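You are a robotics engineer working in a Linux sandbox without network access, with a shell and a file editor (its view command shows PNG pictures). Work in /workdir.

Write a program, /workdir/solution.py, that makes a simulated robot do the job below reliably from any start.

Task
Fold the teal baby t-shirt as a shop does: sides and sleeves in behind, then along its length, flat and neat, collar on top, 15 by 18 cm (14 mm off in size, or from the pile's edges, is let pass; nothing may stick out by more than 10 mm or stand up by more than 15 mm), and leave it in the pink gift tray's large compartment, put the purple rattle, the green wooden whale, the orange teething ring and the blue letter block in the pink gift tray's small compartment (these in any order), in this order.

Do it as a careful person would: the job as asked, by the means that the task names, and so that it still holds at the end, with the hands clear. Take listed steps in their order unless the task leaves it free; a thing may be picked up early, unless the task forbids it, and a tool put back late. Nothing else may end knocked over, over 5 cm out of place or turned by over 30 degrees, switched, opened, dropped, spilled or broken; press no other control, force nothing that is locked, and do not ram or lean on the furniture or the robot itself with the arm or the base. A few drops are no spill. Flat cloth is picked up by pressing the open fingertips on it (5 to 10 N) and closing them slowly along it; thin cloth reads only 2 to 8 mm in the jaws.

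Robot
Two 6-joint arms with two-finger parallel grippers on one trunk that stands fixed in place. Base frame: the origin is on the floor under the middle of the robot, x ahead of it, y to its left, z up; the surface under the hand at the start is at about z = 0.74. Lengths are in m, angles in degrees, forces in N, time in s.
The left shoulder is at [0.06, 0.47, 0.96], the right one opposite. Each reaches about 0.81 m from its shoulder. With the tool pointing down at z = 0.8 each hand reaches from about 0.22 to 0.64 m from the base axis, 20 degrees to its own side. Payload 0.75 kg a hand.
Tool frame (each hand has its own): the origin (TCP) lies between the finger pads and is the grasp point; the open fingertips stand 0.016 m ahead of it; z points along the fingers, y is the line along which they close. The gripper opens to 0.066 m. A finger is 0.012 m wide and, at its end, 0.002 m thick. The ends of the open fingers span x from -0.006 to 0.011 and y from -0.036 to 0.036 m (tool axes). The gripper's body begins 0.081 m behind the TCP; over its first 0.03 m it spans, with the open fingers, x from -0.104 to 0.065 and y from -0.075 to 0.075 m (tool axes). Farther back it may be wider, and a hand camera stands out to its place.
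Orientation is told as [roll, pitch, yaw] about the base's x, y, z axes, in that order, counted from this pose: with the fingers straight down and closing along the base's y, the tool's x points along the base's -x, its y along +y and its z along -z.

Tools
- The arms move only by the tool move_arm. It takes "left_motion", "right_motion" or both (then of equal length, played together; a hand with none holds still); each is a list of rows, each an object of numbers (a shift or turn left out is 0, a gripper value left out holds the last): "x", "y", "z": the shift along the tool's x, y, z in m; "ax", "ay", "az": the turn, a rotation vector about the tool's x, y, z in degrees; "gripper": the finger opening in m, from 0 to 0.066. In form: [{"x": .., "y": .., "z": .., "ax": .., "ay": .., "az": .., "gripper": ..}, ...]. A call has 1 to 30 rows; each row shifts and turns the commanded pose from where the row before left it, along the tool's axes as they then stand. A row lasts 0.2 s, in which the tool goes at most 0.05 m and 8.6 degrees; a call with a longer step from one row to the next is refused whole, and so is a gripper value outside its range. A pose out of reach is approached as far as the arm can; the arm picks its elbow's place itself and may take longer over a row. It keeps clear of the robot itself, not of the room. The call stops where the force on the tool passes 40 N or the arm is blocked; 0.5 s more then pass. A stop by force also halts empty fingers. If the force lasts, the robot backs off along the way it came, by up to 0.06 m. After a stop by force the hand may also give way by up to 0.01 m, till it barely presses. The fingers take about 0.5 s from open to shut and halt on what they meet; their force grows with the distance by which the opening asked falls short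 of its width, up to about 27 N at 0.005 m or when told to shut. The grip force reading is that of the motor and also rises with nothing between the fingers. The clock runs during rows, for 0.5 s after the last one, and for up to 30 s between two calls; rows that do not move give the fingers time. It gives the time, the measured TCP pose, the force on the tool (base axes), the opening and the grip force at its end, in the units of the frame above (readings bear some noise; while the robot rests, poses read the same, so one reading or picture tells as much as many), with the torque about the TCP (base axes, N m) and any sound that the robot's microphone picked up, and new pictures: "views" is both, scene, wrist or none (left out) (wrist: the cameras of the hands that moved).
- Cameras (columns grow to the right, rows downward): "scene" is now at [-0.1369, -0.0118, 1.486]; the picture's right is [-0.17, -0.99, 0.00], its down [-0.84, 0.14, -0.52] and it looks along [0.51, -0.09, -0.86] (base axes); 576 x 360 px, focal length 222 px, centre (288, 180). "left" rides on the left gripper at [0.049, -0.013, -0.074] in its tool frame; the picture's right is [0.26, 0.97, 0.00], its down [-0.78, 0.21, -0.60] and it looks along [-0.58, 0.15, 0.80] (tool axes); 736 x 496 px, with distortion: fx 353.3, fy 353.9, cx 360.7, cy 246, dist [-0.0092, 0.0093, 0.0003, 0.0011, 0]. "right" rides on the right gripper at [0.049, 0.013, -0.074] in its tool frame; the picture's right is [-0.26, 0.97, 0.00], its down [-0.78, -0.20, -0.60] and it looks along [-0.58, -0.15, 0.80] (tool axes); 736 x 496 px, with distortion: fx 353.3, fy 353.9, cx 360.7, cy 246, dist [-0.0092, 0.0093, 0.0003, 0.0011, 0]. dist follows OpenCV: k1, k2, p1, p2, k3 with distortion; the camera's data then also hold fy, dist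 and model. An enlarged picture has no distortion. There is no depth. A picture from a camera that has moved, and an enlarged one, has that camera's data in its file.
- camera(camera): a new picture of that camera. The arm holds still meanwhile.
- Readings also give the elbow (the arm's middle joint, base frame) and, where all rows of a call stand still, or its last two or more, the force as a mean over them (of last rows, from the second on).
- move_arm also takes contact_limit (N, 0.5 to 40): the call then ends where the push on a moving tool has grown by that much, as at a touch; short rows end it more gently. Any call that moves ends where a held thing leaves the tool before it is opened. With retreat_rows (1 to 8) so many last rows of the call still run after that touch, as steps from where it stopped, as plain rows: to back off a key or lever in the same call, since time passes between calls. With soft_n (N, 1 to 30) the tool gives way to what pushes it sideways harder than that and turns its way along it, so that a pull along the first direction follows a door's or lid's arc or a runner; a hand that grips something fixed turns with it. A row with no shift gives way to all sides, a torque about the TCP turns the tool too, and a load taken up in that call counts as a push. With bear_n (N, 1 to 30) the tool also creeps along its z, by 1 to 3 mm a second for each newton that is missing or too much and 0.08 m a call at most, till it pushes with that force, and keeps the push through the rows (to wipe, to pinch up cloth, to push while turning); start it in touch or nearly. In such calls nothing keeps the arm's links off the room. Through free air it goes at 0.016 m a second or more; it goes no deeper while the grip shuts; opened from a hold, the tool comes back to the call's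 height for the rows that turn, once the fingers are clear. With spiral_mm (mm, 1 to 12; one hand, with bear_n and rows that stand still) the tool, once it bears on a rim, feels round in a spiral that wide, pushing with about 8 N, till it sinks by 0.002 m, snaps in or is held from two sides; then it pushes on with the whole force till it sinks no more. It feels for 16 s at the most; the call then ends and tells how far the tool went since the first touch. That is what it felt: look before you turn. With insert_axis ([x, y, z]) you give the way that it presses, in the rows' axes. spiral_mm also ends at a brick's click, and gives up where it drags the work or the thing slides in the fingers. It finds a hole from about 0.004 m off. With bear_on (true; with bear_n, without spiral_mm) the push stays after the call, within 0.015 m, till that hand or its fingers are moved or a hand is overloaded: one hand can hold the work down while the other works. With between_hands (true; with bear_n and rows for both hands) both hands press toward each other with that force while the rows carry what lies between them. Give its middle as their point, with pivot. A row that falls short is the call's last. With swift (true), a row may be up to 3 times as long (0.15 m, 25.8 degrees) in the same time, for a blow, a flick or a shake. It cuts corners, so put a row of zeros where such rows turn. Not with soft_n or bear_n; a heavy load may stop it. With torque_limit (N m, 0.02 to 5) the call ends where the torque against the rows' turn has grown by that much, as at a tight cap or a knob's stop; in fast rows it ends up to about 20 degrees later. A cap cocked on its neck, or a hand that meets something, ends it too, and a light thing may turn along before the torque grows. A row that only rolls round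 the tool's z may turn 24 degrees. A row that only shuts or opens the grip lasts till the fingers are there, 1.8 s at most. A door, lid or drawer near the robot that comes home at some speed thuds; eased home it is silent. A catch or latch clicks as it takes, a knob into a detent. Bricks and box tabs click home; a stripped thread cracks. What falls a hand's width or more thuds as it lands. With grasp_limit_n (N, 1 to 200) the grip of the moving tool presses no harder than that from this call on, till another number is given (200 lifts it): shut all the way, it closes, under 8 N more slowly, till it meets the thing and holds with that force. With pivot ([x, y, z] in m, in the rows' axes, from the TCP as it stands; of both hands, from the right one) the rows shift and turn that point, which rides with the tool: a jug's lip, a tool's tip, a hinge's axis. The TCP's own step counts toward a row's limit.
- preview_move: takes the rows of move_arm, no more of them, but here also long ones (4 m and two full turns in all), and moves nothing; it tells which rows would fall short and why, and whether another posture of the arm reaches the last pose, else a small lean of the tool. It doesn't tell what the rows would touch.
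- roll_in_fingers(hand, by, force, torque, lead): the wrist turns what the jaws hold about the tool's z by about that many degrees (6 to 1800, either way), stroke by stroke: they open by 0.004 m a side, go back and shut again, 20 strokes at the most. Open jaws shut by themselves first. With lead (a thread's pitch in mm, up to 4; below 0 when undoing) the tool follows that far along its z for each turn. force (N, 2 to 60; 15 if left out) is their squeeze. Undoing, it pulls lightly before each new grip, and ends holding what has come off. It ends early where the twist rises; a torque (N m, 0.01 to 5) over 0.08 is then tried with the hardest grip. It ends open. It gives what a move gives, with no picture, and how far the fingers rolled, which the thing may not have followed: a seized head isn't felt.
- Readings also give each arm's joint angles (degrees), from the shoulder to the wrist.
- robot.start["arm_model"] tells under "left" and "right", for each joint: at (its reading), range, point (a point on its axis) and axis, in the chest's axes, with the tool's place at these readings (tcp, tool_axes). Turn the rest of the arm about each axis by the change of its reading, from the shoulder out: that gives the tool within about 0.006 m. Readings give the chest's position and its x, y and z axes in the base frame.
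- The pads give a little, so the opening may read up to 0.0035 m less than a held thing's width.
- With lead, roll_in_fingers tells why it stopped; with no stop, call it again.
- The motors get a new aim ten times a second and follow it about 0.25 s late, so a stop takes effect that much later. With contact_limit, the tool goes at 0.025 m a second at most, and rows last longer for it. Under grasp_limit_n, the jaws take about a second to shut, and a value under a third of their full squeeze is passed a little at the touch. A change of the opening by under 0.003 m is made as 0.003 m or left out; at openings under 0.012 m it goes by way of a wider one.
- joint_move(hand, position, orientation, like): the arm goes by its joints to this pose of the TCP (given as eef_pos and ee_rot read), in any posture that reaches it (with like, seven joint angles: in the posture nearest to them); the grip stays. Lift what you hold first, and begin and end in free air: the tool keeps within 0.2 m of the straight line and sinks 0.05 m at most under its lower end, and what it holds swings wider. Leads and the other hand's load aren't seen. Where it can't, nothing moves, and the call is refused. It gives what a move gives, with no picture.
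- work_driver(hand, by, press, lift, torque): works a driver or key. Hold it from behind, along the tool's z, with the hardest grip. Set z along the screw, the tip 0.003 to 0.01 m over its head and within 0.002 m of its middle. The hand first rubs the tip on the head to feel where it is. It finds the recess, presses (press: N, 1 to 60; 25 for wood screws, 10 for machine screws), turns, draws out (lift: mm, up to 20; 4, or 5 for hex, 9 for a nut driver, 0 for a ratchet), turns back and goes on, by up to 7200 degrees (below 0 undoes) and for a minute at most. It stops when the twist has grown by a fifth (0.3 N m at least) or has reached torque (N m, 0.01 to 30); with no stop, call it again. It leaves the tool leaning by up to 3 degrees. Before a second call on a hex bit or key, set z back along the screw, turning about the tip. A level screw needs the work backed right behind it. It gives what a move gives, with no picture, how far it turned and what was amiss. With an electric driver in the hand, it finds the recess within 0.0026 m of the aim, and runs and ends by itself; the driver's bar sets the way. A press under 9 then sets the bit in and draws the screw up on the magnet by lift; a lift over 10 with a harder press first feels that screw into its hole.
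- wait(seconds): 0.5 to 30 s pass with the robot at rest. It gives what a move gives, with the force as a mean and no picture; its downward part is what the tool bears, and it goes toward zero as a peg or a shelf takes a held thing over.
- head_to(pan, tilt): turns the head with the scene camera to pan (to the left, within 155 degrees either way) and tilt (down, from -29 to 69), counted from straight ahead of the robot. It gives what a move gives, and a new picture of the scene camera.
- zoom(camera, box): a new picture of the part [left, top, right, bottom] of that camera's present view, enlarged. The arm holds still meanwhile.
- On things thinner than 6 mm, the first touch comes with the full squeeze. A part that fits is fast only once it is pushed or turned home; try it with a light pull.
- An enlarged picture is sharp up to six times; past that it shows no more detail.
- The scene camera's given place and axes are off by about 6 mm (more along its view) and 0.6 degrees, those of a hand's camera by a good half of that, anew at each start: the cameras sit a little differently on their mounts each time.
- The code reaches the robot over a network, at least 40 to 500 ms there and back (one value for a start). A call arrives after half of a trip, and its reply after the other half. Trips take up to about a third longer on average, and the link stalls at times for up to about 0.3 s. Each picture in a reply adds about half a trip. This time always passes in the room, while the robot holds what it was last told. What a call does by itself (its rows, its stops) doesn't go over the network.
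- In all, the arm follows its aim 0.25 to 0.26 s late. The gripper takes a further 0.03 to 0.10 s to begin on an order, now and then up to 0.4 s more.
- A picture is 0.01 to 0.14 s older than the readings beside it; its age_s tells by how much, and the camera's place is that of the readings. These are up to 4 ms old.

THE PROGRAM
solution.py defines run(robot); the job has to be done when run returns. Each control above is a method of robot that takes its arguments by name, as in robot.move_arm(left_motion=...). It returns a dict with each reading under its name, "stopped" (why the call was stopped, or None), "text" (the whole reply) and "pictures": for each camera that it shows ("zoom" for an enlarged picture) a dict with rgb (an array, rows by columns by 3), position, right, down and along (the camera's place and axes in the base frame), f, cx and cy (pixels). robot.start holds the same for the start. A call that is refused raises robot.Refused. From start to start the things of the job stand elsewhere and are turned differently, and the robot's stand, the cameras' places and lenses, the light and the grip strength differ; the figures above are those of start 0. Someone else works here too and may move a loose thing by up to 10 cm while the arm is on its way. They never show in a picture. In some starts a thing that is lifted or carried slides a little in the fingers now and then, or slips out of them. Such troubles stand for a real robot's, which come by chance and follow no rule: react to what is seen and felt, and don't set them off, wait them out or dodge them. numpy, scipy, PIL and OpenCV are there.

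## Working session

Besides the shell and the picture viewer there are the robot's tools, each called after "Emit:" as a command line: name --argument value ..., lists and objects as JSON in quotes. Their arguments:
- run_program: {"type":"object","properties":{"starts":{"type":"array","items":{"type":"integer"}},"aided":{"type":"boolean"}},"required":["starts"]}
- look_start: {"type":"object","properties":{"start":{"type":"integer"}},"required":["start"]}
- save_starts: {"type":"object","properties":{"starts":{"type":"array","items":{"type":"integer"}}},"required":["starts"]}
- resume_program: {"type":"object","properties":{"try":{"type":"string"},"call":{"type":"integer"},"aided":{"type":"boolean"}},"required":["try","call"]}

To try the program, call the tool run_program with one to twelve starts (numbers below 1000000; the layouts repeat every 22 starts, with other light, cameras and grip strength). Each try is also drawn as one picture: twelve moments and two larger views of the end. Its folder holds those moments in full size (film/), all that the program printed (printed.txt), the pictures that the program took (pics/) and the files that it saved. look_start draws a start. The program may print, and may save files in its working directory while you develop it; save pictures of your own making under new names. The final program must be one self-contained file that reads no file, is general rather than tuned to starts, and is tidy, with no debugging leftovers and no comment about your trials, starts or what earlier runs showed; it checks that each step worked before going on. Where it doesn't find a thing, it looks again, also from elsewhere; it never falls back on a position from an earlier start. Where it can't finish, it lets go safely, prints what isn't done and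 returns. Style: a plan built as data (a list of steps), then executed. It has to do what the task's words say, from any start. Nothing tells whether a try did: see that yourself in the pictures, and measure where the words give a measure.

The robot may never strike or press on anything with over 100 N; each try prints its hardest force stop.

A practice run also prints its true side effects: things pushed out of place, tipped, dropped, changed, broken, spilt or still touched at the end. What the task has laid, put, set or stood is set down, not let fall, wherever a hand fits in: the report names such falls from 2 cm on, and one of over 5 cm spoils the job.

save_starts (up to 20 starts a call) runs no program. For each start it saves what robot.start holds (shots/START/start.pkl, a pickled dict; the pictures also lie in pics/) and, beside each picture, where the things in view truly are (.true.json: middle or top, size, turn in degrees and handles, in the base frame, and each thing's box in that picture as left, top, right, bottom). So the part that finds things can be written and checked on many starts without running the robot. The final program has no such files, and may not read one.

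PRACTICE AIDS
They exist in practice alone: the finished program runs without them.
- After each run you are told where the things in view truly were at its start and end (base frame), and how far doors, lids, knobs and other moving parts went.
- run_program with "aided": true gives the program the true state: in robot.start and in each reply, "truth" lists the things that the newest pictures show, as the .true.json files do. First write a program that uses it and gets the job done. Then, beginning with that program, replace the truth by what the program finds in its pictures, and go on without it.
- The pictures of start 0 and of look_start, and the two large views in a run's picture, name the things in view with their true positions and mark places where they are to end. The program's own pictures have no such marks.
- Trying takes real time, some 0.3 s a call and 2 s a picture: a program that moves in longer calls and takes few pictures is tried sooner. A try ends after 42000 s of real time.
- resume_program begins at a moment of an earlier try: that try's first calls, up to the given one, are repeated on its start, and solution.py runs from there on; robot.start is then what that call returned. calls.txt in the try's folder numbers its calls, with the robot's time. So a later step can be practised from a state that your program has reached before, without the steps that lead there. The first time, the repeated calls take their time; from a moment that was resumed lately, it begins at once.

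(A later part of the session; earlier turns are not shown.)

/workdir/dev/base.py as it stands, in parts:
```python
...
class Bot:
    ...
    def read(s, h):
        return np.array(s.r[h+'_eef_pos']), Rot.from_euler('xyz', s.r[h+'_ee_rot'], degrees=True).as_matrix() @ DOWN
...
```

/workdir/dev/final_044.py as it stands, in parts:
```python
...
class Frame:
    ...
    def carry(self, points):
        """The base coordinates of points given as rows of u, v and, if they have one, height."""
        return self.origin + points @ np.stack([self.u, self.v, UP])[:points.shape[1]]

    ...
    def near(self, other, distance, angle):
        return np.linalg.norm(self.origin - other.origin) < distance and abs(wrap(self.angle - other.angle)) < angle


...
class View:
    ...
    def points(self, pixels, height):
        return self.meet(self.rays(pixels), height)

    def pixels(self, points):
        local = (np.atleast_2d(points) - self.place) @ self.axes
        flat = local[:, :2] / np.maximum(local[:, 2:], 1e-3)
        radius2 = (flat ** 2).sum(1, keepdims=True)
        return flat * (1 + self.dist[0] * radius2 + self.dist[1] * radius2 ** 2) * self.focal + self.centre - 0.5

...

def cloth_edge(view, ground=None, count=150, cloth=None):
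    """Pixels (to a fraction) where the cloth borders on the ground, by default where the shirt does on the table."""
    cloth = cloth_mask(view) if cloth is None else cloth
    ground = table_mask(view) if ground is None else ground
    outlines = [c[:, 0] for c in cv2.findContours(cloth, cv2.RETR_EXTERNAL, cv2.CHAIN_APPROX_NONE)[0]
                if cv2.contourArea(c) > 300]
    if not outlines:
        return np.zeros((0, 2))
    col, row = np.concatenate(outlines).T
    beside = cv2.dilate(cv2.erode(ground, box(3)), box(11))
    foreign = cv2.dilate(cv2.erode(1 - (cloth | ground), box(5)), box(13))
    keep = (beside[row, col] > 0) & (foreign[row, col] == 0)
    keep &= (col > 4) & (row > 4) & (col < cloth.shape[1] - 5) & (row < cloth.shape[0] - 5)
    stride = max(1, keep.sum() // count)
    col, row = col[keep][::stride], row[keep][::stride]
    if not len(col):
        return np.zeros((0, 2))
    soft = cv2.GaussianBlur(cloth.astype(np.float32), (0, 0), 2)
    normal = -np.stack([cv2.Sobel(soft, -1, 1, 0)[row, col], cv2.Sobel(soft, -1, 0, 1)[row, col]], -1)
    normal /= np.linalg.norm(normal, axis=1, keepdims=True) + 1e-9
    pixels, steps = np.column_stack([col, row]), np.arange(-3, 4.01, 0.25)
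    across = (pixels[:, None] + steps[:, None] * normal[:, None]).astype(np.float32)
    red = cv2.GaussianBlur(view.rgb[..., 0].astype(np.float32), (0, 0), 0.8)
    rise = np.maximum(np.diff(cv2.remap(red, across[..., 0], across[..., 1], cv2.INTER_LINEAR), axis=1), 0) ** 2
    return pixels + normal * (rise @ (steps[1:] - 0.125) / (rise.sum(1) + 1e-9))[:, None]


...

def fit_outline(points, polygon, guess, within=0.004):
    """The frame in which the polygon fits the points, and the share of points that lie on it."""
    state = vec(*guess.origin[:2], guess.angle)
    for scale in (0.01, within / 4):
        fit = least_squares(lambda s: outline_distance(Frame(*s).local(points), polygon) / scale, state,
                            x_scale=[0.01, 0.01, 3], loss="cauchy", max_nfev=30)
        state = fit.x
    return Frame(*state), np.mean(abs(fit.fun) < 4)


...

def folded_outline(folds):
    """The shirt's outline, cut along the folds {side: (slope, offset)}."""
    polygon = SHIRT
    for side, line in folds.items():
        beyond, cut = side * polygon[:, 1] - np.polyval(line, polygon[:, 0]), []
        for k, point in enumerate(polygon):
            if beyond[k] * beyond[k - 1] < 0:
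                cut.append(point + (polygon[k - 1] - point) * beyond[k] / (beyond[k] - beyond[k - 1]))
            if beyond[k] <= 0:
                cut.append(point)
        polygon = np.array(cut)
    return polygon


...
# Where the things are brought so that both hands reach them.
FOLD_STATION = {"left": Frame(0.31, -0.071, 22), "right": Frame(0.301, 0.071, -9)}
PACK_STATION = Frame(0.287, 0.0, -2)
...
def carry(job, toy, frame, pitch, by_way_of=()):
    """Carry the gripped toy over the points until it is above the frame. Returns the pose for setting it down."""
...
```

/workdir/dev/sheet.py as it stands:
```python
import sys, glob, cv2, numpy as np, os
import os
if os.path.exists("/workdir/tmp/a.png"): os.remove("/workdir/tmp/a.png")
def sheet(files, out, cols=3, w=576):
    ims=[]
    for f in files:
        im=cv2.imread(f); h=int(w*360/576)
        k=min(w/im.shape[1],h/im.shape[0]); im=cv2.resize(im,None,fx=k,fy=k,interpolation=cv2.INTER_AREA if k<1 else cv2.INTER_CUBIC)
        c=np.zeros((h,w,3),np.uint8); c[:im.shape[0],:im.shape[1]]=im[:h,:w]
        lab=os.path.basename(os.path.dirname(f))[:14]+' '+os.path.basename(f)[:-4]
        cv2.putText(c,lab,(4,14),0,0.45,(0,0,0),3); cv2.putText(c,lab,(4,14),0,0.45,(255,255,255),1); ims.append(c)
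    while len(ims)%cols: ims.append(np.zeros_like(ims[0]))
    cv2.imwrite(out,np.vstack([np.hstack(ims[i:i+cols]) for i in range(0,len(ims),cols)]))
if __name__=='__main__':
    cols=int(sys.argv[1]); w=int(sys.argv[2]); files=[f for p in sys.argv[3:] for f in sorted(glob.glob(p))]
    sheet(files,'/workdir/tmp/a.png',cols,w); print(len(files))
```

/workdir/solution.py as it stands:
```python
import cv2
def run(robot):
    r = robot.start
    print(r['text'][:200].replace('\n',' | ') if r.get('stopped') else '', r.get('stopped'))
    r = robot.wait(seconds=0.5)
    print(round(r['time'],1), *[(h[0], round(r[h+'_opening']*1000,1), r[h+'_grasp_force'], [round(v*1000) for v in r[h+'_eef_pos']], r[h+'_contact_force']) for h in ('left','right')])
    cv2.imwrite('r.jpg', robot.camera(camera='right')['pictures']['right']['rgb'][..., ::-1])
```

Emit:
resume_program --try "044_start27166" --call 79 --aided true

```text
start 27166: the program ran to its end; ended at 88 s after 2 calls; force stops 0; side effects: baby tee is still touched; picture: runs/051_start27166/film.png
truly, at the start (base frame, m): pink gift tray's large compartment top [0.354, -0.32, 0.744], turned -90.0 degrees; teal baby t-shirt middle [0.457, 0.067, 0.742], its own corners (two of the hem, then the upper outer ends) [[0.275, -0.069, 0.742], [0.274, 0.2, 0.744], [0.543, 0.276, 0.743], [0.546, -0.142, 0.743]], the middle of its top edge [0.617, 0.068, 0.742], 100% lying open; purple rattle middle [0.266, 0.363, 0.756], turned -81.0 degrees; pink gift tray's small compartment top [0.521, -0.321, 0.744], turned -90.0 degrees; green wooden whale middle [0.532, 0.34, 0.75], turned -61.0 degrees; orange teething ring middle [0.437, 0.326, 0.748], turned 159.0 degrees; blue letter block middle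 [0.364, 0.496, 0.758], turned 36.0 degrees; pink gift tray middle [0.412, -0.32, 0.765], turned -90.0 degrees
truly, at the end (base frame, m): teal baby t-shirt middle [0.48, 0.005, 0.743], its own corners (two of the hem, then the upper outer ends) [[0.366, -0.18, 0.742], [0.276, 0.072, 0.741], [0.472, 0.221, 0.748], [0.628, -0.155, 0.741]], the middle of its top edge [0.623, 0.065, 0.742], 99% lying open; purple rattle middle [0.266, 0.363, 0.756], turned -81.0 degrees; pink gift tray's small compartment top [0.528, -0.345, 0.744], turned -90.0 degrees; green wooden whale middle [0.532, 0.34, 0.75], turned -61.0 degrees; orange teething ring middle [0.437, 0.326, 0.748], turned 159.0 degrees; blue letter block middle [0.364, 0.496, 0.758], turned 36.0 degrees; pink gift tray middle [0.419, -0.345, 0.765], turned -90.0 degrees
 None
88.3 ('l', 2.3, 25.8, [457, 200, 760], [-0.7, 1.0, 5.3]) ('r', 0.0, 20.4, [271, 76, 758], [1.6, 2.2, 3.2])
```

```bash
cd /workdir && cp dev/final_044.py solution.py; python3 dev/sheet.py 3 620 runs/049_start27166/r.jpg runs/050_start27166/r.jpg runs/051_start27166/r.jpg runs/048_start27166/r.jpg runs/047_start27166/r.jpg runs/045_start27166/d018_press_r.jpg
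```

```text
6
```

View /workdir/tmp/a.png

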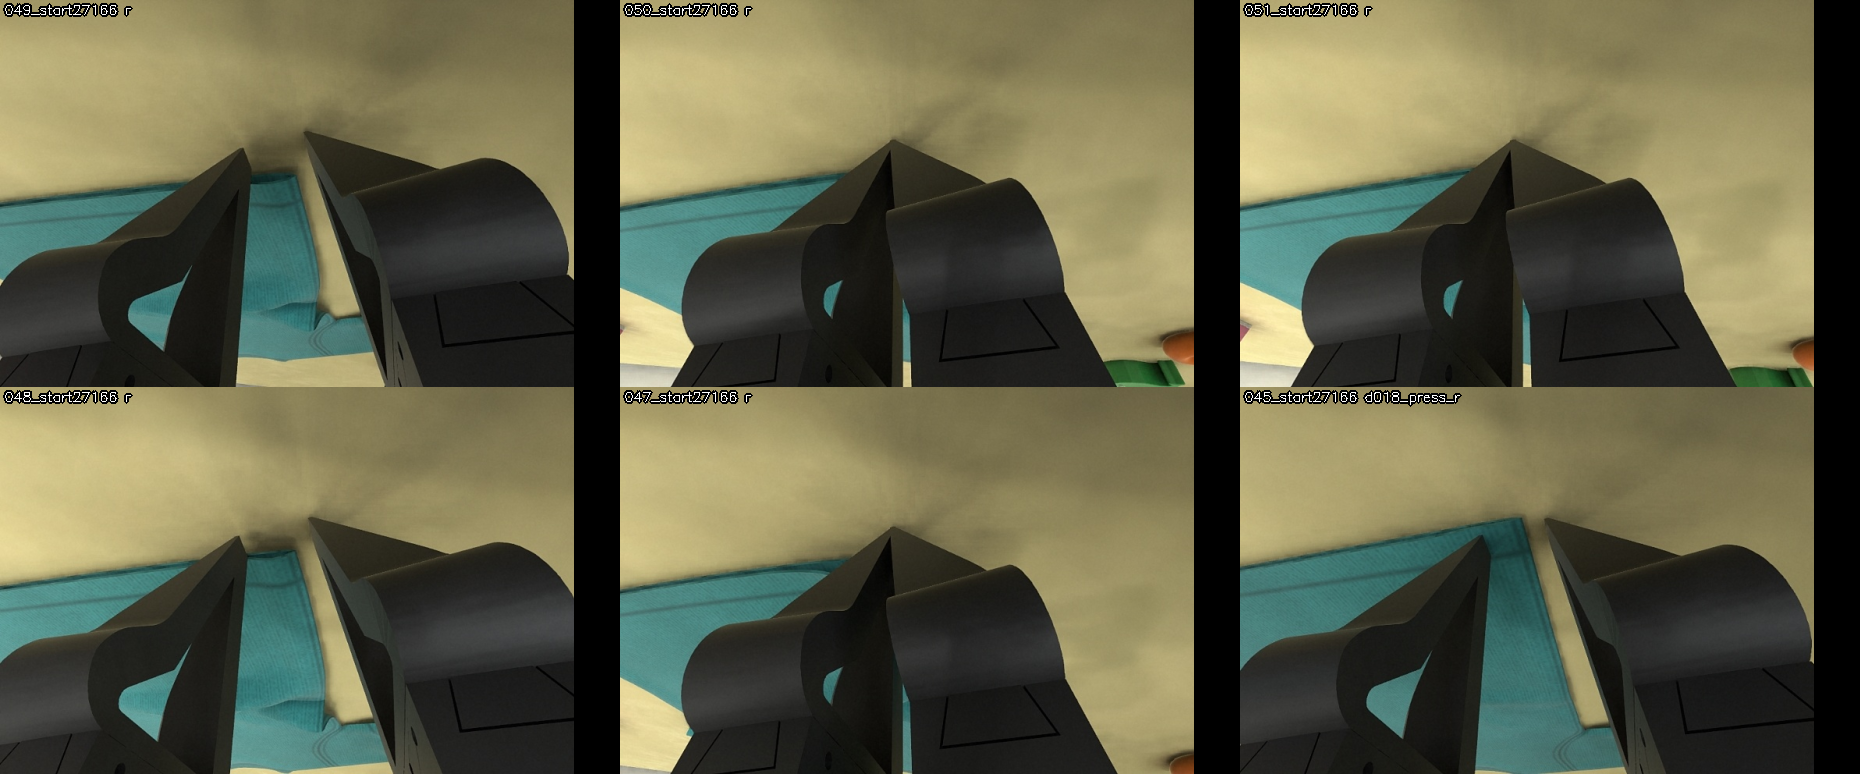

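```bash
cd /workdir && P=runs/044_start27166/pics; python3 dev/sheet.py 3 620 $P/067_zoom.png $P/082_zoom.png $P/087_zoom.png $P/101_zoom.png $P/120_zoom.png $P/134_zoom.png $P/139_zoom.png $P/157_zoom.png $P/172_zoom.png
```

```text
9
```

View /workdir/tmp/a.png

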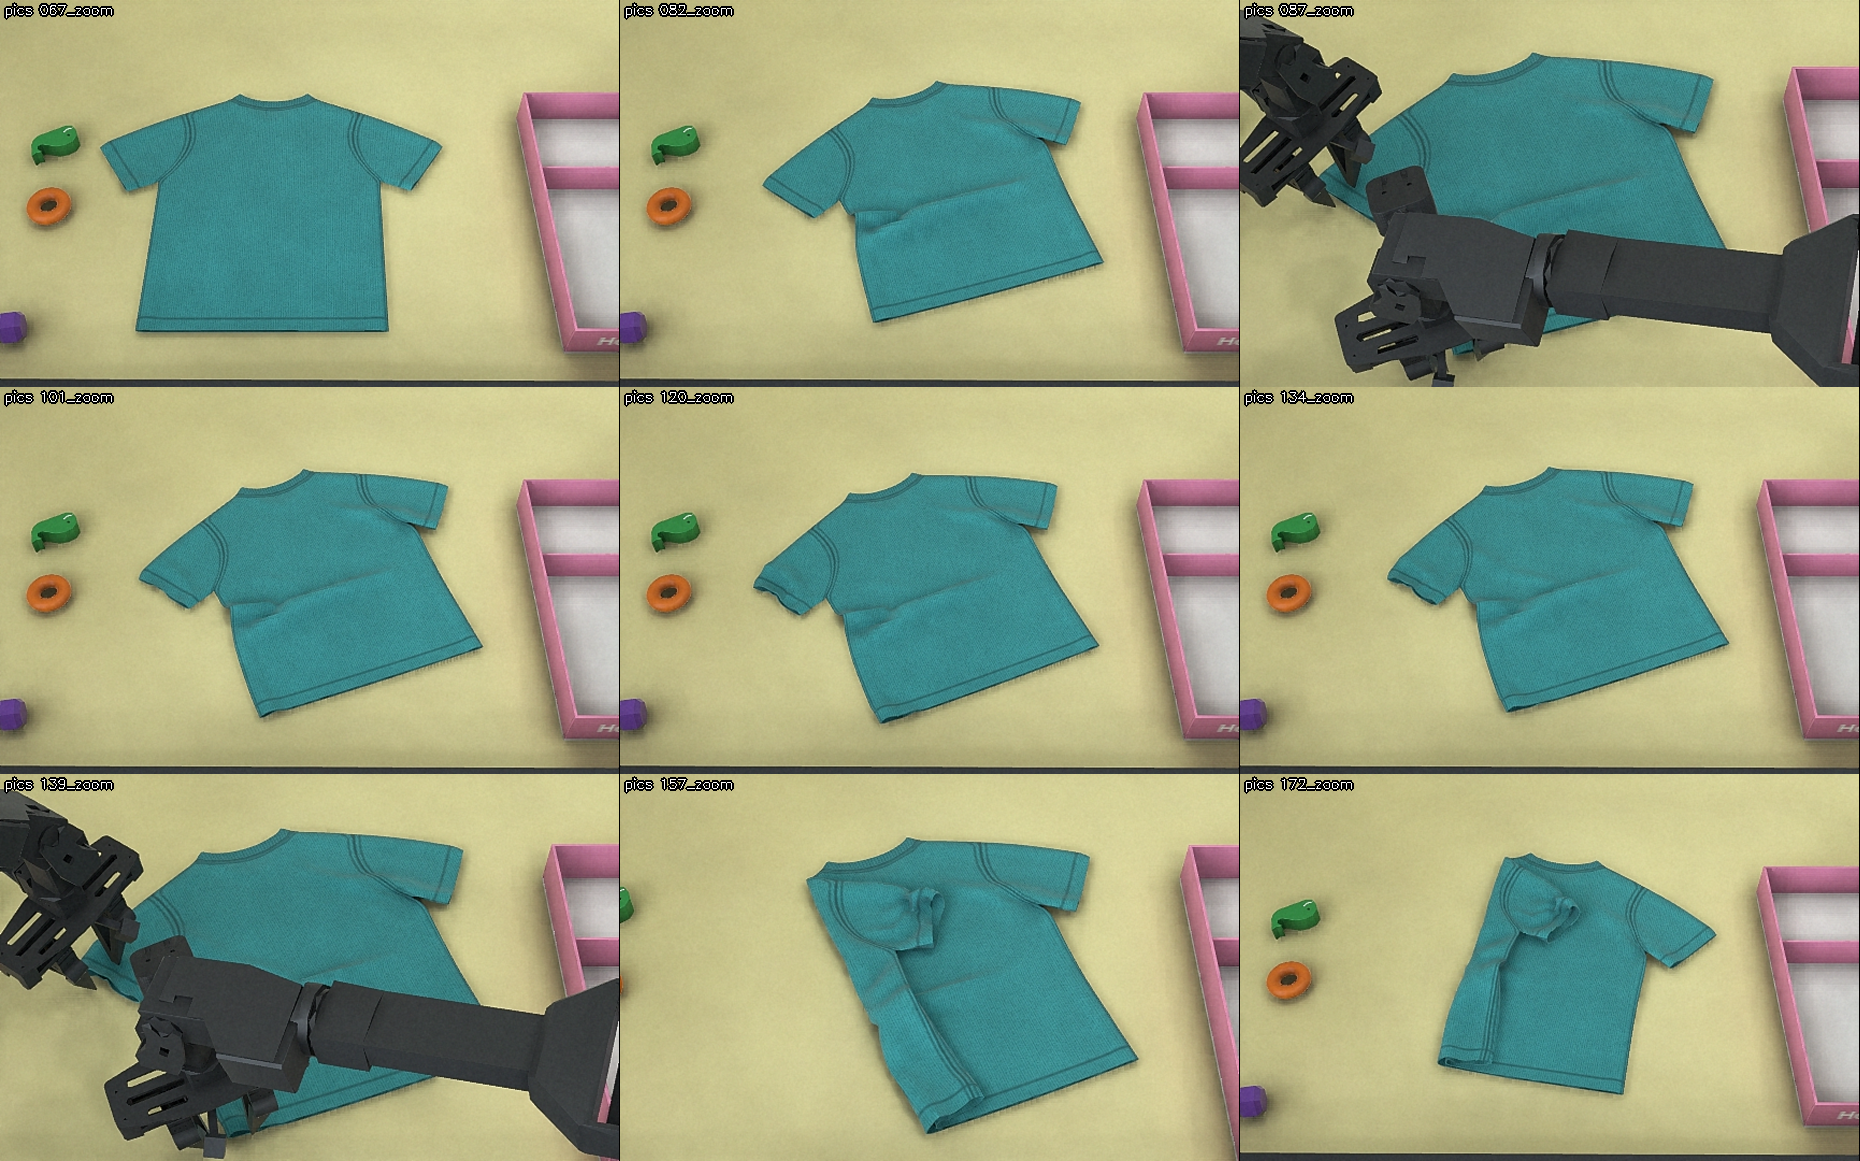

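```bash
cd /workdir && cat dev/judge.py | head -50; cat dev/load.py; for r in runs/037* runs/041*; do echo $r $(grep '^# shirt' $r/log.txt | sed 's/# shirt Frame//' | tr -d ' ' | tr '\n' ' '); done | cut -c1-260
```

```text
import sys, glob, json, cv2, numpy as np
G={}; exec(open('/workdir/dev/final_044.py').read(),G)
def load(f):
    j=json.load(open(f[:-4]+'.json')); j['rgb']=cv2.imread(f)[...,::-1].copy(); return G['View'](j)
def pack_view(run):
    for f in sorted(glob.glob(run+'/pics/*_zoom.png'))[::-1]:
        w=load(f); m=G['cloth_mask'](w)
        if m.mean()>0.12 and not m[-3:].any() and not m[:3].any() and G['colour_mask'](w,G['TRAY']).mean()>0.03: return f,w
tiles=[]
for run in [d for a in sys.argv[1:] for d in sorted(glob.glob('/workdir/runs/%s_*'%a if '_' not in a else '/workdir/runs/'+a),key=lambda d:int(d.split('start')[-1]))]:
    f,w=pack_view(run); c=G['cloth_middle'](w); res=0.0006
    fr=G['Frame'](c[0]-0.015,c[1],0)
    u=np.arange(0.125,-0.125,-res); v=np.arange(0.11,-0.11,-res); U,V=np.meshgrid(u,v,indexing='ij')
    h=np.interp(U,[-0.09,-0.05,0.0,0.1],[0.012,0.018,0.024,0.024])
    px=w.pixels(fr.carry(np.c_[U.ravel(),V.ravel(),h.ravel()])).astype(np.float32).reshape(*U.shape,2)
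    im=cv2.remap(w.rgb,px[...,0],px[...,1],cv2.INTER_CUBIC); W=type('V',(),{'rgb':im,'shares':G['View'].shares})()
    m=G['cloth_mask'](W); cs=cv2.findContours(m,cv2.RETR_EXTERNAL,cv2.CHAIN_APPROX_NONE)[0]; c=max(cs,key=cv2.contourArea)
    r=cv2.minAreaRect(c); im=cv2.convertScaleAbs(im[...,::-1],alpha=190/np.percentile(im[...,1][m>0],95)); cv2.polylines(im,[cv2.boxPoints(r).astype(int)],True,(255,255,255),1)
    t='%s %dx%d'%(run.split('start')[-1],*sorted(np.array(r[1])*res*1000)); print(t,f.split('/')[-1],end='; ')
    cv2.putText(im,t,(4,16),0,0.55,(0,0,0),2); cv2.line(im,(330,405),(347,405),(0,0,0),2); tiles.append(im)
n=min(len(tiles),5)
while len(tiles)%n: tiles.append(0*tiles[0])
cv2.imwrite('/workdir/tmp/a.png',np.vstack([np.hstack(tiles[i:i+n]) for i in range(0,len(tiles),n)]))
import pickle, cv2, numpy as np, glob
def views(run, G):
    out=[]
    with open(run+'/views.pkl','rb') as f:
        while True:
            try: n,tag,d=pickle.load(f)
            except EOFError: break
            v=G['View'].__new__(G['View']); v.__dict__.update(d); v.rgb=cv2.imread('%s/d%03d_%s.jpg'%(run,n,tag))[...,::-1].copy(); v.tag=tag; v.n=n
            out.append(v)
    return out
runs/037_start200 (0.2730,0.0090,-0.4)1.0 (0.2765,0.0100,-0.4)1.0 (0.3064,-0.0688,21.4)1.0 (0.2953,-0.0683,24.6)1.0 (0.3015,0.0807,-11.2)1.0 (0.2940,0.0724,-11.3)0.98
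runs/037_start201 (0.2592,0.0527,-2.4)1.0 (0.2667,0.0531,-2.2)1.0 (0.3071,-0.0680,21.0)1.0 (0.2927,-0.0689,24.6)1.0 (0.2991,0.0783,-10.7)1.0 (0.2912,0.0706,-11.6)1.0
runs/037_start203 (0.2712,0.1035,-5.6)1.0 (0.2672,0.0938,-5.6)1.0 (0.3072,-0.0719,22.4)1.0 (0.2962,-0.0668,24.4)1.0 (0.3005,0.0792,-10.8)0.96 (0.2947,0.0768,-12.1)1.0
runs/037_start204 (0.2508,-0.0508,5.3)1.0 (0.2618,-0.0444,6.1)1.0 (0.3060,-0.0698,21.9)1.0 (0.2963,-0.0688,24.5)1.0 (0.2979,0.0781,-11.0)0.99 (0.2889,0.0912,-17.4)0.99
runs/037_start205 (0.2484,0.0316,-4.1)1.0 (0.2518,0.0343,-4.0)1.0 (0.3076,-0.0642,20.9)1.0 (0.2936,-0.0595,23.1)1.0 (0.3019,0.0736,-10.7)1.0 (0.2900,0.0836,-13.7)0.96
runs/037_start206 (0.2852,0.0802,-4.3)1.0 (0.2955,0.0816,-4.2)1.0 (0.3062,-0.0705,21.7)1.0 (0.2962,-0.0622,22.3)1.0 (0.3012,0.0809,-11.3)0.98 (0.2944,0.0746,-11.8)1.0
runs/037_start209 (0.1901,0.0280,-1.4)1.0 (0.2055,0.0316,-1.3)1.0 (0.3091,-0.0714,22.6)1.0 (0.2951,-0.0694,24.8)1.0 (0.2996,0.0807,-11.6)0.95 (0.2942,0.0796,-12.6)1.0
runs/037_start212 (0.2617,0.0658,-3.4)1.0 (0.2741,0.0681,-3.0)1.0 (0.3054,-0.0694,21.3)1.0 (0.2937,-0.0630,23.0)1.0 (0.3032,0.0798,-11.1)1.0 (0.2936,0.0765,-12.4)1.0
runs/041_start222 (0.2742,0.0076,-0.6)1.0 (0.2763,0.0099,-0.6)1.0 (0.3071,-0.0683,21.3)0.98 (0.2928,-0.0609,22.5)1.0 (0.3034,0.0798,-11.5)1.0 (0.2951,0.0722,-11.8)1.0
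runs/041_start224 (0.2520,0.0108,0.2)1.0 (0.2555,0.0027,0.4)1.0 (0.3070,-0.0676,21.8)1.0 (0.2944,-0.0697,25.4)1.0 (0.3027,0.0822,-12.1)0.99 (0.2945,0.0782,-12.6)1.0
runs/041_start227 (0.2472,0.0306,-4.2)1.0 (0.2519,0.0348,-3.9)1.0 (0.3063,-0.0631,19.8)1.0 (0.2898,-0.0544,20.6)1.0 (0.3009,0.0809,-11.1)0.98 (0.2952,0.0794,-13.7)1.0
runs/041_start229 (0.2594,-0.0032,3.7)1.0 (0.2607,0.0011,4.3)1.0 (0.3062,-0.0637,20.3)1.0 (0.2906,-0.0581,22.2)1.0 (0.3025,0.0765,-10.6)1.0 (0.2929,0.0712,-11.2)1.0
runs/041_start230 (0.2775,0.0522,-0.2)1.0 (0.2858,0.0457,-0.2)1.0 (0.3078,-0.0732,21.7)1.0 (0.2996,-0.0650,22.1)1.0 (0.3025,0.0803,-11.5)1.0 (0.2935,0.0780,-12.1)1.0
runs/041_start232 (0.1929,0.0304,-4.3)1.0 (0.1971,0.0387,-4.0)1.0 (0.3097,-0.0726,22.4)1.0 (0.3022,-0.0711,24.3)1.0 (0.3053,0.0748,-10.6)0.99 (0.3006,0.0717,-8.7)0.88 (0.2960,0.0780,-15.4)0.97
runs/041_start233 (0.2265,0.0032,-0.9)1.0 (0.2408,0.0062,-0.7)1.0 (0.3053,-0.0700,21.4)0.94 (0.2916,-0.0646,23.2)1.0 (0.3021,0.0767,-10.4)1.0 (0.2927,0.0730,-10.8)1.0
runs/041_start235 (0.3108,0.0318,-0.4)1.0 (0.3141,0.0399,-0.6)1.0 (0.3056,-0.0779,22.4)1.0 (0.2946,-0.0683,22.8)1.0 (0.3029,0.0773,-10.6)1.0 (0.2981,0.0709,-10.0)0.97
```

```bash
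cd /workdir && cat > dev/stages.py <<'E'
"""top views of the shirt as find_shirt saw it: stages.py STAGE RUN...   (0 flat at the station, 1 one fold at the station, 2 two folds)"""
import sys, glob, json, cv2, numpy as np
G={}; exec(open('/workdir/dev/final_044.py').read(),G); Frame=G['Frame']
def load(f):
    j=json.load(open(f[:-4]+'.json')); j['rgb']=cv2.imread(f)[...,::-1].copy(); return G['View'](j)
stage=int(sys.argv[1]); tiles=[]
folds=[{}, {1:np.array([0.02,0.066])}, {1:np.array([0.02,0.066]),-1:np.array([0.02,0.066])}][stage]
goal=[G['FOLD_STATION']['left'],G['FOLD_STATION']['right'],G['FOLD_STATION']['right']][stage]
poly=G['folded_outline'](folds); want=cv2.contourArea(poly.astype(np.float32))
for run in [d for a in sys.argv[2:] for d in sorted(glob.glob('/workdir/runs/%s_*'%a if '_' not in a else '/workdir/runs/'+a),key=lambda d:int(d.split('start')[-1]))]:
    for f in sorted(glob.glob(run+'/pics/*_zoom.png')):
        j=json.load(open(f[:-4]+'.json'))
        if int(f.split('/')[-1][:3])<40: continue
        w=load(f); m=G['cloth_mask'](w)
        if m.mean()<0.03 or m[-3:].any() or (w.rgb.max(-1)<70)[:-30].mean()>0.01: continue
        c=max(cv2.findContours(m,0,1)[0],key=cv2.contourArea)[:,0]; P=w.points(c,0.744)
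        if abs(cv2.contourArea(P[:,:2].astype(np.float32))/want-1)>0.1: continue
        fr,share=G['fit_outline'](w.points(G['cloth_edge'](w,count=250),0.744),poly,goal,0.008)
        if fr.near(goal,0.04,9): break
    else: print('none',run); continue
    res=0.0013; u=np.arange(0.38,-0.02,-res); v=np.arange(0.235 if stage==0 else 0.1,-0.235 if stage<2 else -0.1,-res); U,V=np.meshgrid(u,v,indexing='ij')
    px=w.pixels(fr.carry(np.c_[U.ravel(),V.ravel(),np.full(U.size,0.004)])).astype(np.float32).reshape(*U.shape,2)
    g=cv2.remap(cv2.GaussianBlur(w.rgb,(0,0),0.7),px[...,0],px[...,1],cv2.INTER_CUBIC).astype(float)
    med=np.median(w.rgb[...,1][m>0]); im=np.clip((g[...,1]/med-1)*330+130,0,255).astype(np.uint8); im=cv2.cvtColor(im,8)
    cv2.polylines(im,[np.c_[(v[0]-poly[:,1])/res,(u[0]-poly[:,0])/res].round().astype(int)],True,(0,0,255),1)
    cv2.putText(im,'%s %.2f'%(run.split('/')[-1].replace('start',''),share),(2,12),0,0.42,(255,0,0),1); tiles.append(im)
n=min(len(tiles),1900//tiles[0].shape[1])
while len(tiles)%n: tiles.append(0*tiles[0])
cv2.imwrite('/workdir/tmp/a.png',np.vstack([np.hstack(tiles[i:i+n]) for i in range(0,len(tiles),n)]))
E
python3 dev/stages.py 0 044 041
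```

```text
(no output)
```

View /workdir/tmp/a.png

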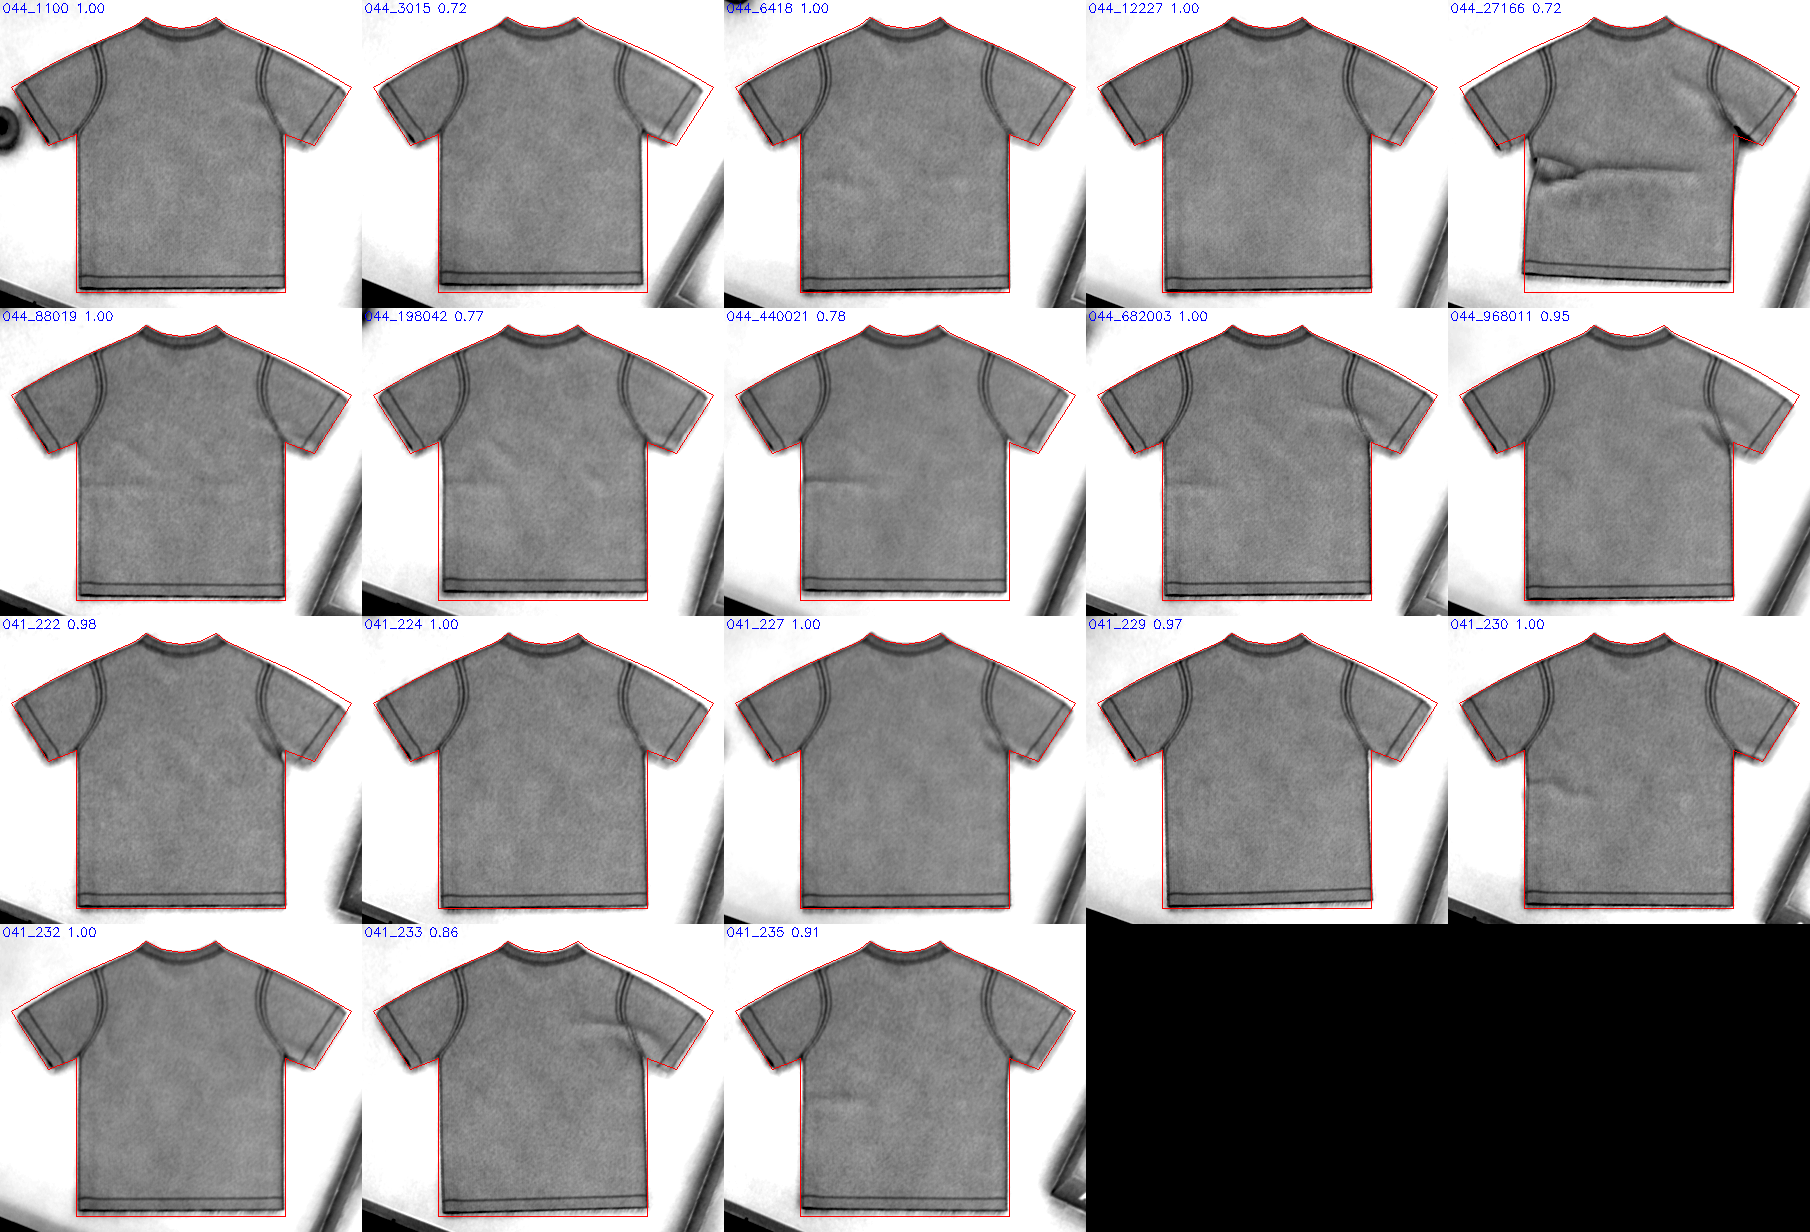

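```bash
cd /workdir && python3 dev/stages.py 1 044 041 037
```

```text
none /workdir/runs/044_start3015
none /workdir/runs/044_start12227
none /workdir/runs/037_start201
none /workdir/runs/037_start212
```

View /workdir/tmp/a.png

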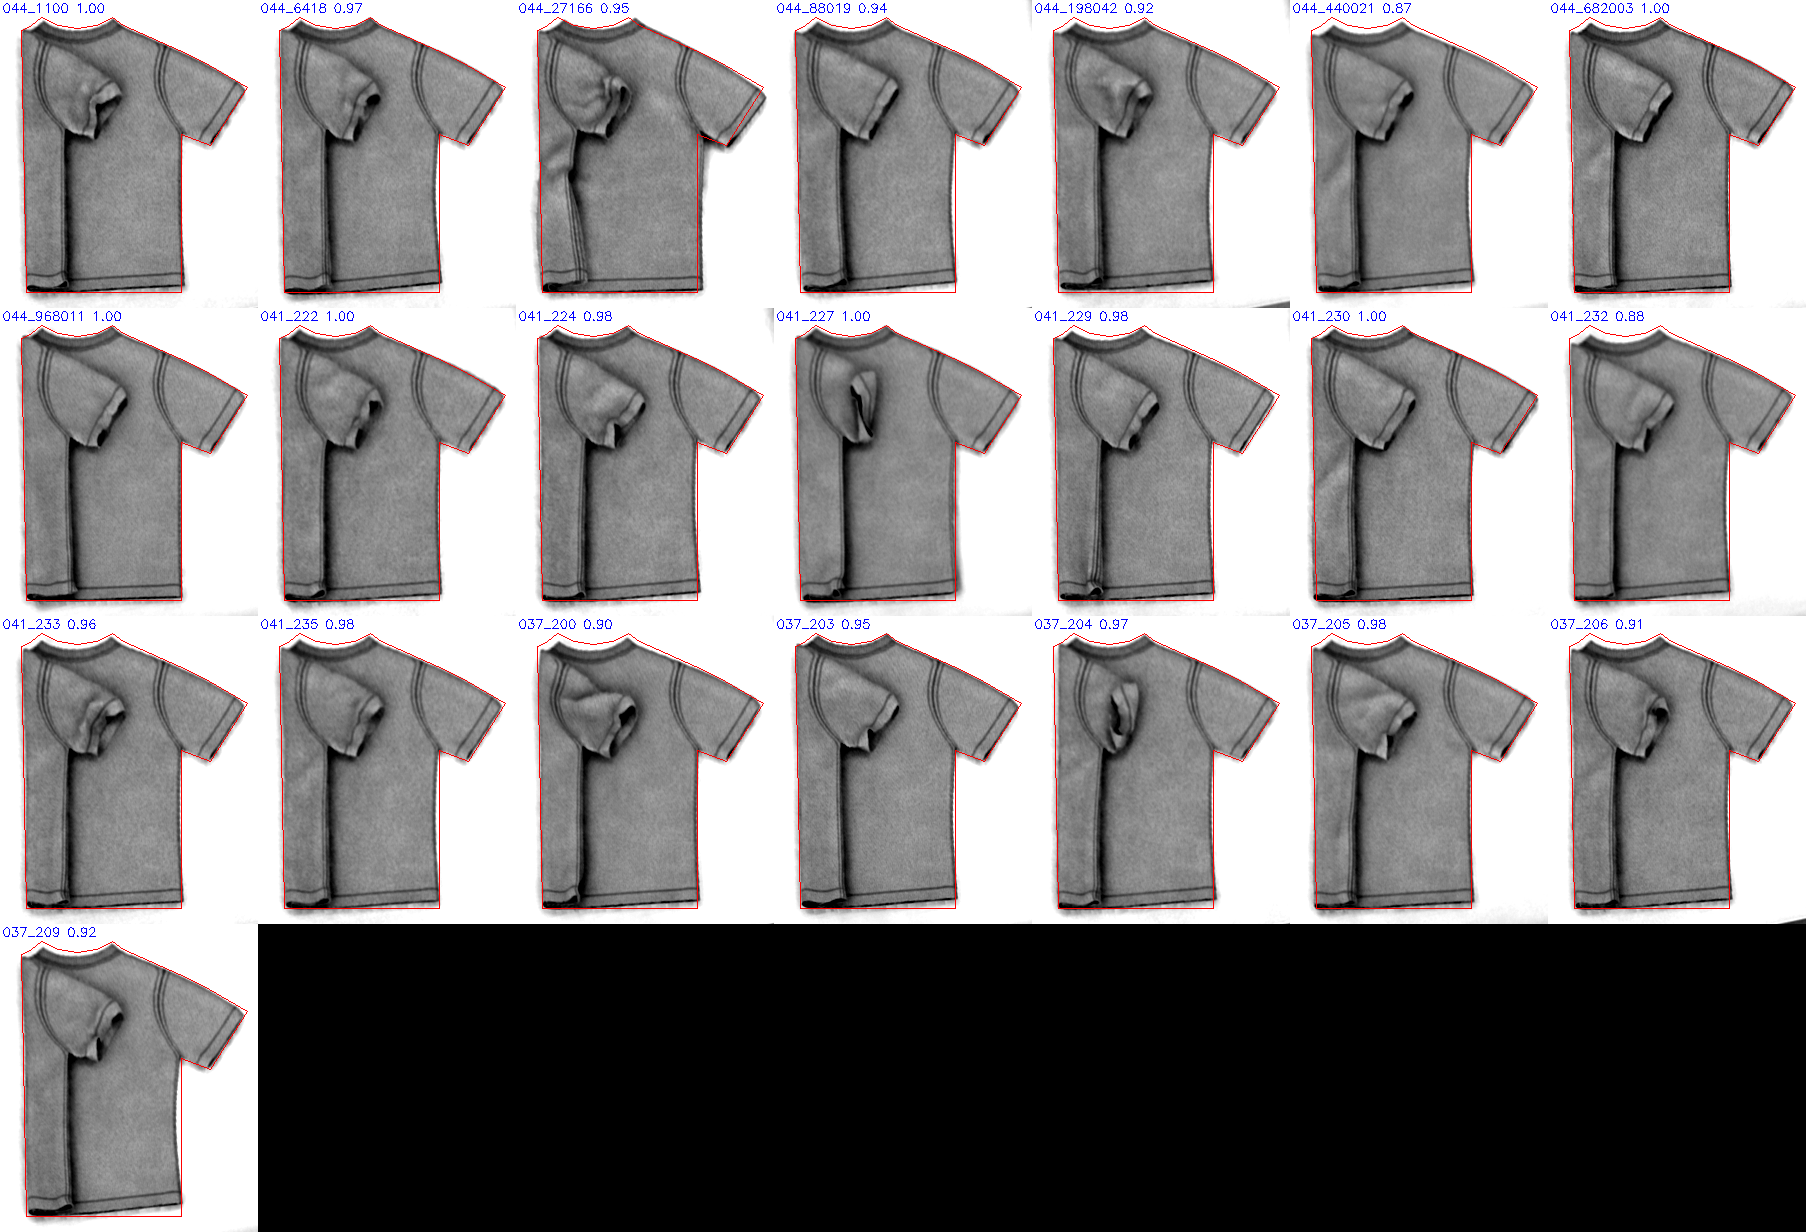

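```bash
cd /workdir && for r in runs/037* runs/041*; do echo $(basename $r) $(grep '^# truth top' $r/log.txt | awk '{print $4}' | tr '\n' ' ') '|' $(grep '^# truth top' $r/log.txt | tail -1 | sed 's/.*own//' | tr -s ' '); done | cut -c1-230; cat dev/an20.py | head -30; sed -n 150,200p dev/cloth.py
```

```text
037_start200 0.768 0.766 0.776 0.776 0.776 0.773 0.773 0.849 0.825 0.786 0.783 0.783 0.783 0.783 0.783 0.783 0.783 0.783 0.783 0.783 | [-61 -19 10] [-58 41 11] [ 15 -50 20] [-1 48 13] neck [-66 -2]
037_start201 0.765 0.767 0.778 0.776 0.776 0.775 0.775 0.851 0.826 0.787 0.777 0.777 0.777 0.777 | [-58 -10 12] [-51 34 18] [ 2 -52 18] [15 58 14] neck [-64 13]
037_start203 0.766 0.769 0.783 0.778 0.778 0.772 0.772 0.853 0.830 0.788 0.779 0.779 0.779 0.778 | [-58 -21 14] [-69 30 12] [ 3 -49 20] [ 7 56 14] neck [-68 8]
037_start204 0.769 0.772 0.774 0.775 0.775 0.773 0.773 0.843 0.815 0.781 0.780 0.780 0.780 0.780 0.780 0.780 0.779 0.779 0.779 0.779 | [-68 -35 12] [-72 26 13] [-5 -1 13] [-2 52 13] neck [-71 13]
037_start205 0.764 0.767 0.774 0.776 0.776 0.772 0.772 0.851 0.823 0.782 0.775 0.775 0.775 0.775 | [-68 -26 13] [-68 38 13] [ 1 -53 18] [ 1 56 13] neck [-70 6]
037_start206 0.764 0.768 0.777 0.777 0.777 0.775 0.775 0.843 0.817 0.784 0.778 0.778 0.778 0.777 | [-79 -18 14] [-82 23 14] [ -1 -53 17] [ 1 51 14] neck [-72 3]
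037_start209 0.761 0.768 0.777 0.776 0.776 0.773 0.773 0.844 0.815 0.782 0.777 0.777 0.777 0.777 | [-63 -31 13] [-68 19 12] [ 0 -54 17] [-9 44 13] neck [-70 -2]
037_start212 0.770 0.766 0.785 0.778 0.778 0.773 0.773 0.852 0.827 0.786 0.778 0.778 0.778 0.778 | [-65 -26 13] [-74 23 12] [ -3 -15 15] [ 7 49 13] neck [-66 11]
041_start222 0.766 0.766 0.775 0.772 0.772 0.771 0.771 0.853 0.829 0.792 0.784 0.784 0.784 0.784 0.784 0.781 0.781 | [-67 -27 12] [-63 34 12] [ 12 -60 18] [11 46 13] neck [-65 -2]
041_start224 0.764 0.769 0.786 0.776 0.776 0.776 0.776 0.846 0.819 0.784 0.777 0.777 0.777 0.777 0.776 0.776 | [-61 -7 14] [-63 36 14] [ 12 -48 18] [18 58 13] neck [-58 20]
041_start227 0.771 0.773 0.777 0.775 0.775 0.773 0.773 0.853 0.825 0.788 0.781 0.781 0.780 0.780 0.780 0.774 0.774 | [-59 -8 12] [-64 34 14] [-3 -5 16] [ 9 51 14] neck [-63 7]
041_start229 0.761 0.766 0.781 0.778 0.778 0.780 0.780 0.851 0.828 0.790 0.787 0.787 0.787 0.787 0.780 0.780 | [-59 -23 10] [-58 29 12] [ 2 -50 20] [12 61 13] neck [-70 18]
041_start230 0.761 0.774 0.778 0.774 0.774 0.774 0.774 0.844 0.816 0.780 0.774 0.774 0.781 0.774 0.774 0.771 0.771 | [-77 -18 13] [-82 24 13] [-11 -53 20] [-2 53 13] neck [-79 9]
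041_start232 0.762 0.762 0.767 0.775 0.772 0.772 0.774 0.774 0.851 0.824 0.787 0.786 0.786 0.788 0.786 0.786 0.786 0.785 0.785 0.776 0.776 | [-53 -11 11] [-41 46 16] [ 0 -50 17] [ 9 49 14] neck [-67 15]
041_start233 0.761 0.769 0.780 0.777 0.777 0.775 0.775 0.854 0.829 0.793 0.779 0.779 0.779 0.779 0.772 0.772 | [-58 -15 14] [-63 26 13] [ 15 -49 17] [18 59 13] neck [-62 10]
041_start235 0.762 0.769 0.781 0.781 0.781 0.780 0.780 0.854 0.831 0.791 0.779 0.779 0.779 0.779 0.773 0.773 | [-63 -2 12] [-72 35 12] [ 9 -52 18] [16 62 12] neck [-62 8]
import re,sys,glob,numpy as np
def nums(s): return [float(x) for x in re.findall(r'-?\d+\.?\d*',s)]
def tr(l):
    a=nums(l.split('own')[1]); own=np.array(a[:12]).reshape(4,3); neck=np.array(a[12:14]); c=np.array(nums(l.split('corners')[1].split('own')[0])).reshape(4,2)
    return own,neck,c
for r in sys.argv[1:]:
  for d in sorted(glob.glob(f'runs/{r}_start*')):
    t=open(d+'/log.txt').read()
    if 'STEP fold the shirt along' not in t: continue
    pre=t.split('STEP fold the shirt along')[0]
    s=t.split('STEP fold the shirt along')[-1]
    L=[l for l in s.split('\n') if l.startswith('#')]
    T=[l for l in L if 'truth top' in l]
    if len(T)<2: continue
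    f=[nums(l.split('((')[-1].replace('array',''))[:2] if '((' in l.replace('array','') else None for l in pre.replace('array','').split('\n') if l.startswith('# fold ')]
    sh=nums([l for l in L if l.startswith('# shirt')][0])
    fo=[l for l in L if l.startswith('# follow') and 'moved' in l]
    mv=nums(fo[-1].split('moved')[1]) if fo else [0]
    pk=nums([l for l in L if l.startswith('# pack')][0])
    o0,n0,_=tr([l for l in pre.split('\n') if 'truth top' in l][-1])
    o1,n1,c1=tr(T[0]); o2,n2,c2=tr(T[1])
    b=[l for l in L if 'bulges' in l]
    b=nums(b[0]) if b else [0]*6
    print(d[5:8],d[14:].ljust(3),'ang %5.1f'%sh[2],'hem0 %3.0f'%o0[:2,1].mean(),'mv',np.array(mv).round().astype(int),'| laid neck',(n1-(344,0)).astype(int),'hem',(o1[:2,:2].mean(0)-(344,0)).astype(int),'| turn %5.1f'%(pk[2]-sh[2]),'len %.0f'%(pk[3]*1000),'hem-neck',(o2[:2,:2].mean(0)-n2).astype(int),'du %d'%(o2[1,0]-o2[0,0]),'| reach',b[2],b[4])

def find_shirt(rig, folds):
    """The frame of the shirt, flat but for the folds, with its origin in the middle of the hem."""
    for view in search(rig, vec(0.46, 0.02, TABLE), 0.75):
        rig.keep(view, 'shirt')  #dbg
        middle, edge = cloth_middle(view), cloth_edge(view, count=250)
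        if middle is None or len(edge) < 40:
            continue
        fits = [fit_outline(view.points(edge, CLOTH), folded_outline(folds),
                            Frame(*(middle - SHIRT_MIDDLE * unit(angle))[:2], angle), 0.008) for angle in (0, -25, 25)]
        shirt, share = max(fits, key=lambda fit: fit[1])
        rig.note('shirt', shirt, round(share, 2))  #dbg
        if share > 0.6:
            return shirt
    raise Failure("the shirt is not to be seen lying flat")


def follow_shirt(rig, guess, folds, beyond=-1.0):
    """The frame of a shirt that lies close to the guess, from as much of its outline as shows beyond that u."""
    view = rig.look(guess.at(0.17, 0), 0.6)
    points = view.points(cloth_edge(view, count=400), CLOTH)
    points = points[guess.local(points)[:, 0] > beyond]
    shirt = fit_outline(points, folded_outline(folds), guess, 0.006)[0] if len(points) > 20 else guess
    rig.keep(view, 'follow'); rig.note('follow', shirt, len(points), 'moved', np.round(guess.local(shirt.at(0.17, 0)) * 1000 - (170, 0)), round(shirt.angle - guess.angle, 1))  #dbg
    return shirt


def confirm_shirt(rig, shirt, folds):
    if np.linalg.norm(follow_shirt(rig, shirt, folds).at(0.17, 0) - shirt.at(0.17, 0)) > 0.01:
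        raise Failure("the shirt has been moved")


def measure_fold(rig, guess, folds, side):
    """The shirt's frame as its other half shows it, and the line of the fold on this side (None if hidden)."""
    view = rig.look(guess.at(0.17, 0), 0.6)
    rig.keep(view, 'fold')  #dbg
    points, shirt = view.points(cloth_edge(view, count=400), CLOTH), guess
    outline = folded_outline({other: line for other, line in folds.items() if other != side})
    for _ in range(2):
        half = points[side * shirt.local(points)[:, 1] < 0.02]
        if len(half) > 20:
            shirt, _ = fit_outline(half, outline, shirt, 0.006)
    u, v = shirt.local(points).T
    on_fold = (side * v > 0.04) & (u > 0.02) & (u < 0.31)
    seen = on_fold.sum() > 20 and np.ptp(u[on_fold]) > 0.15
    line = np.polyfit(u[on_fold], side * v[on_fold], 1) if seen else None
    rig.note('fold', side, shirt, len(points), None if line is None else (np.round(np.polyval(line, [0.03, 0.24]), 4), np.round([u[on_fold].min(), u[on_fold].max()], 2)))  #dbg
    return shirt, line


def measure_pack(view, guess, height):
```

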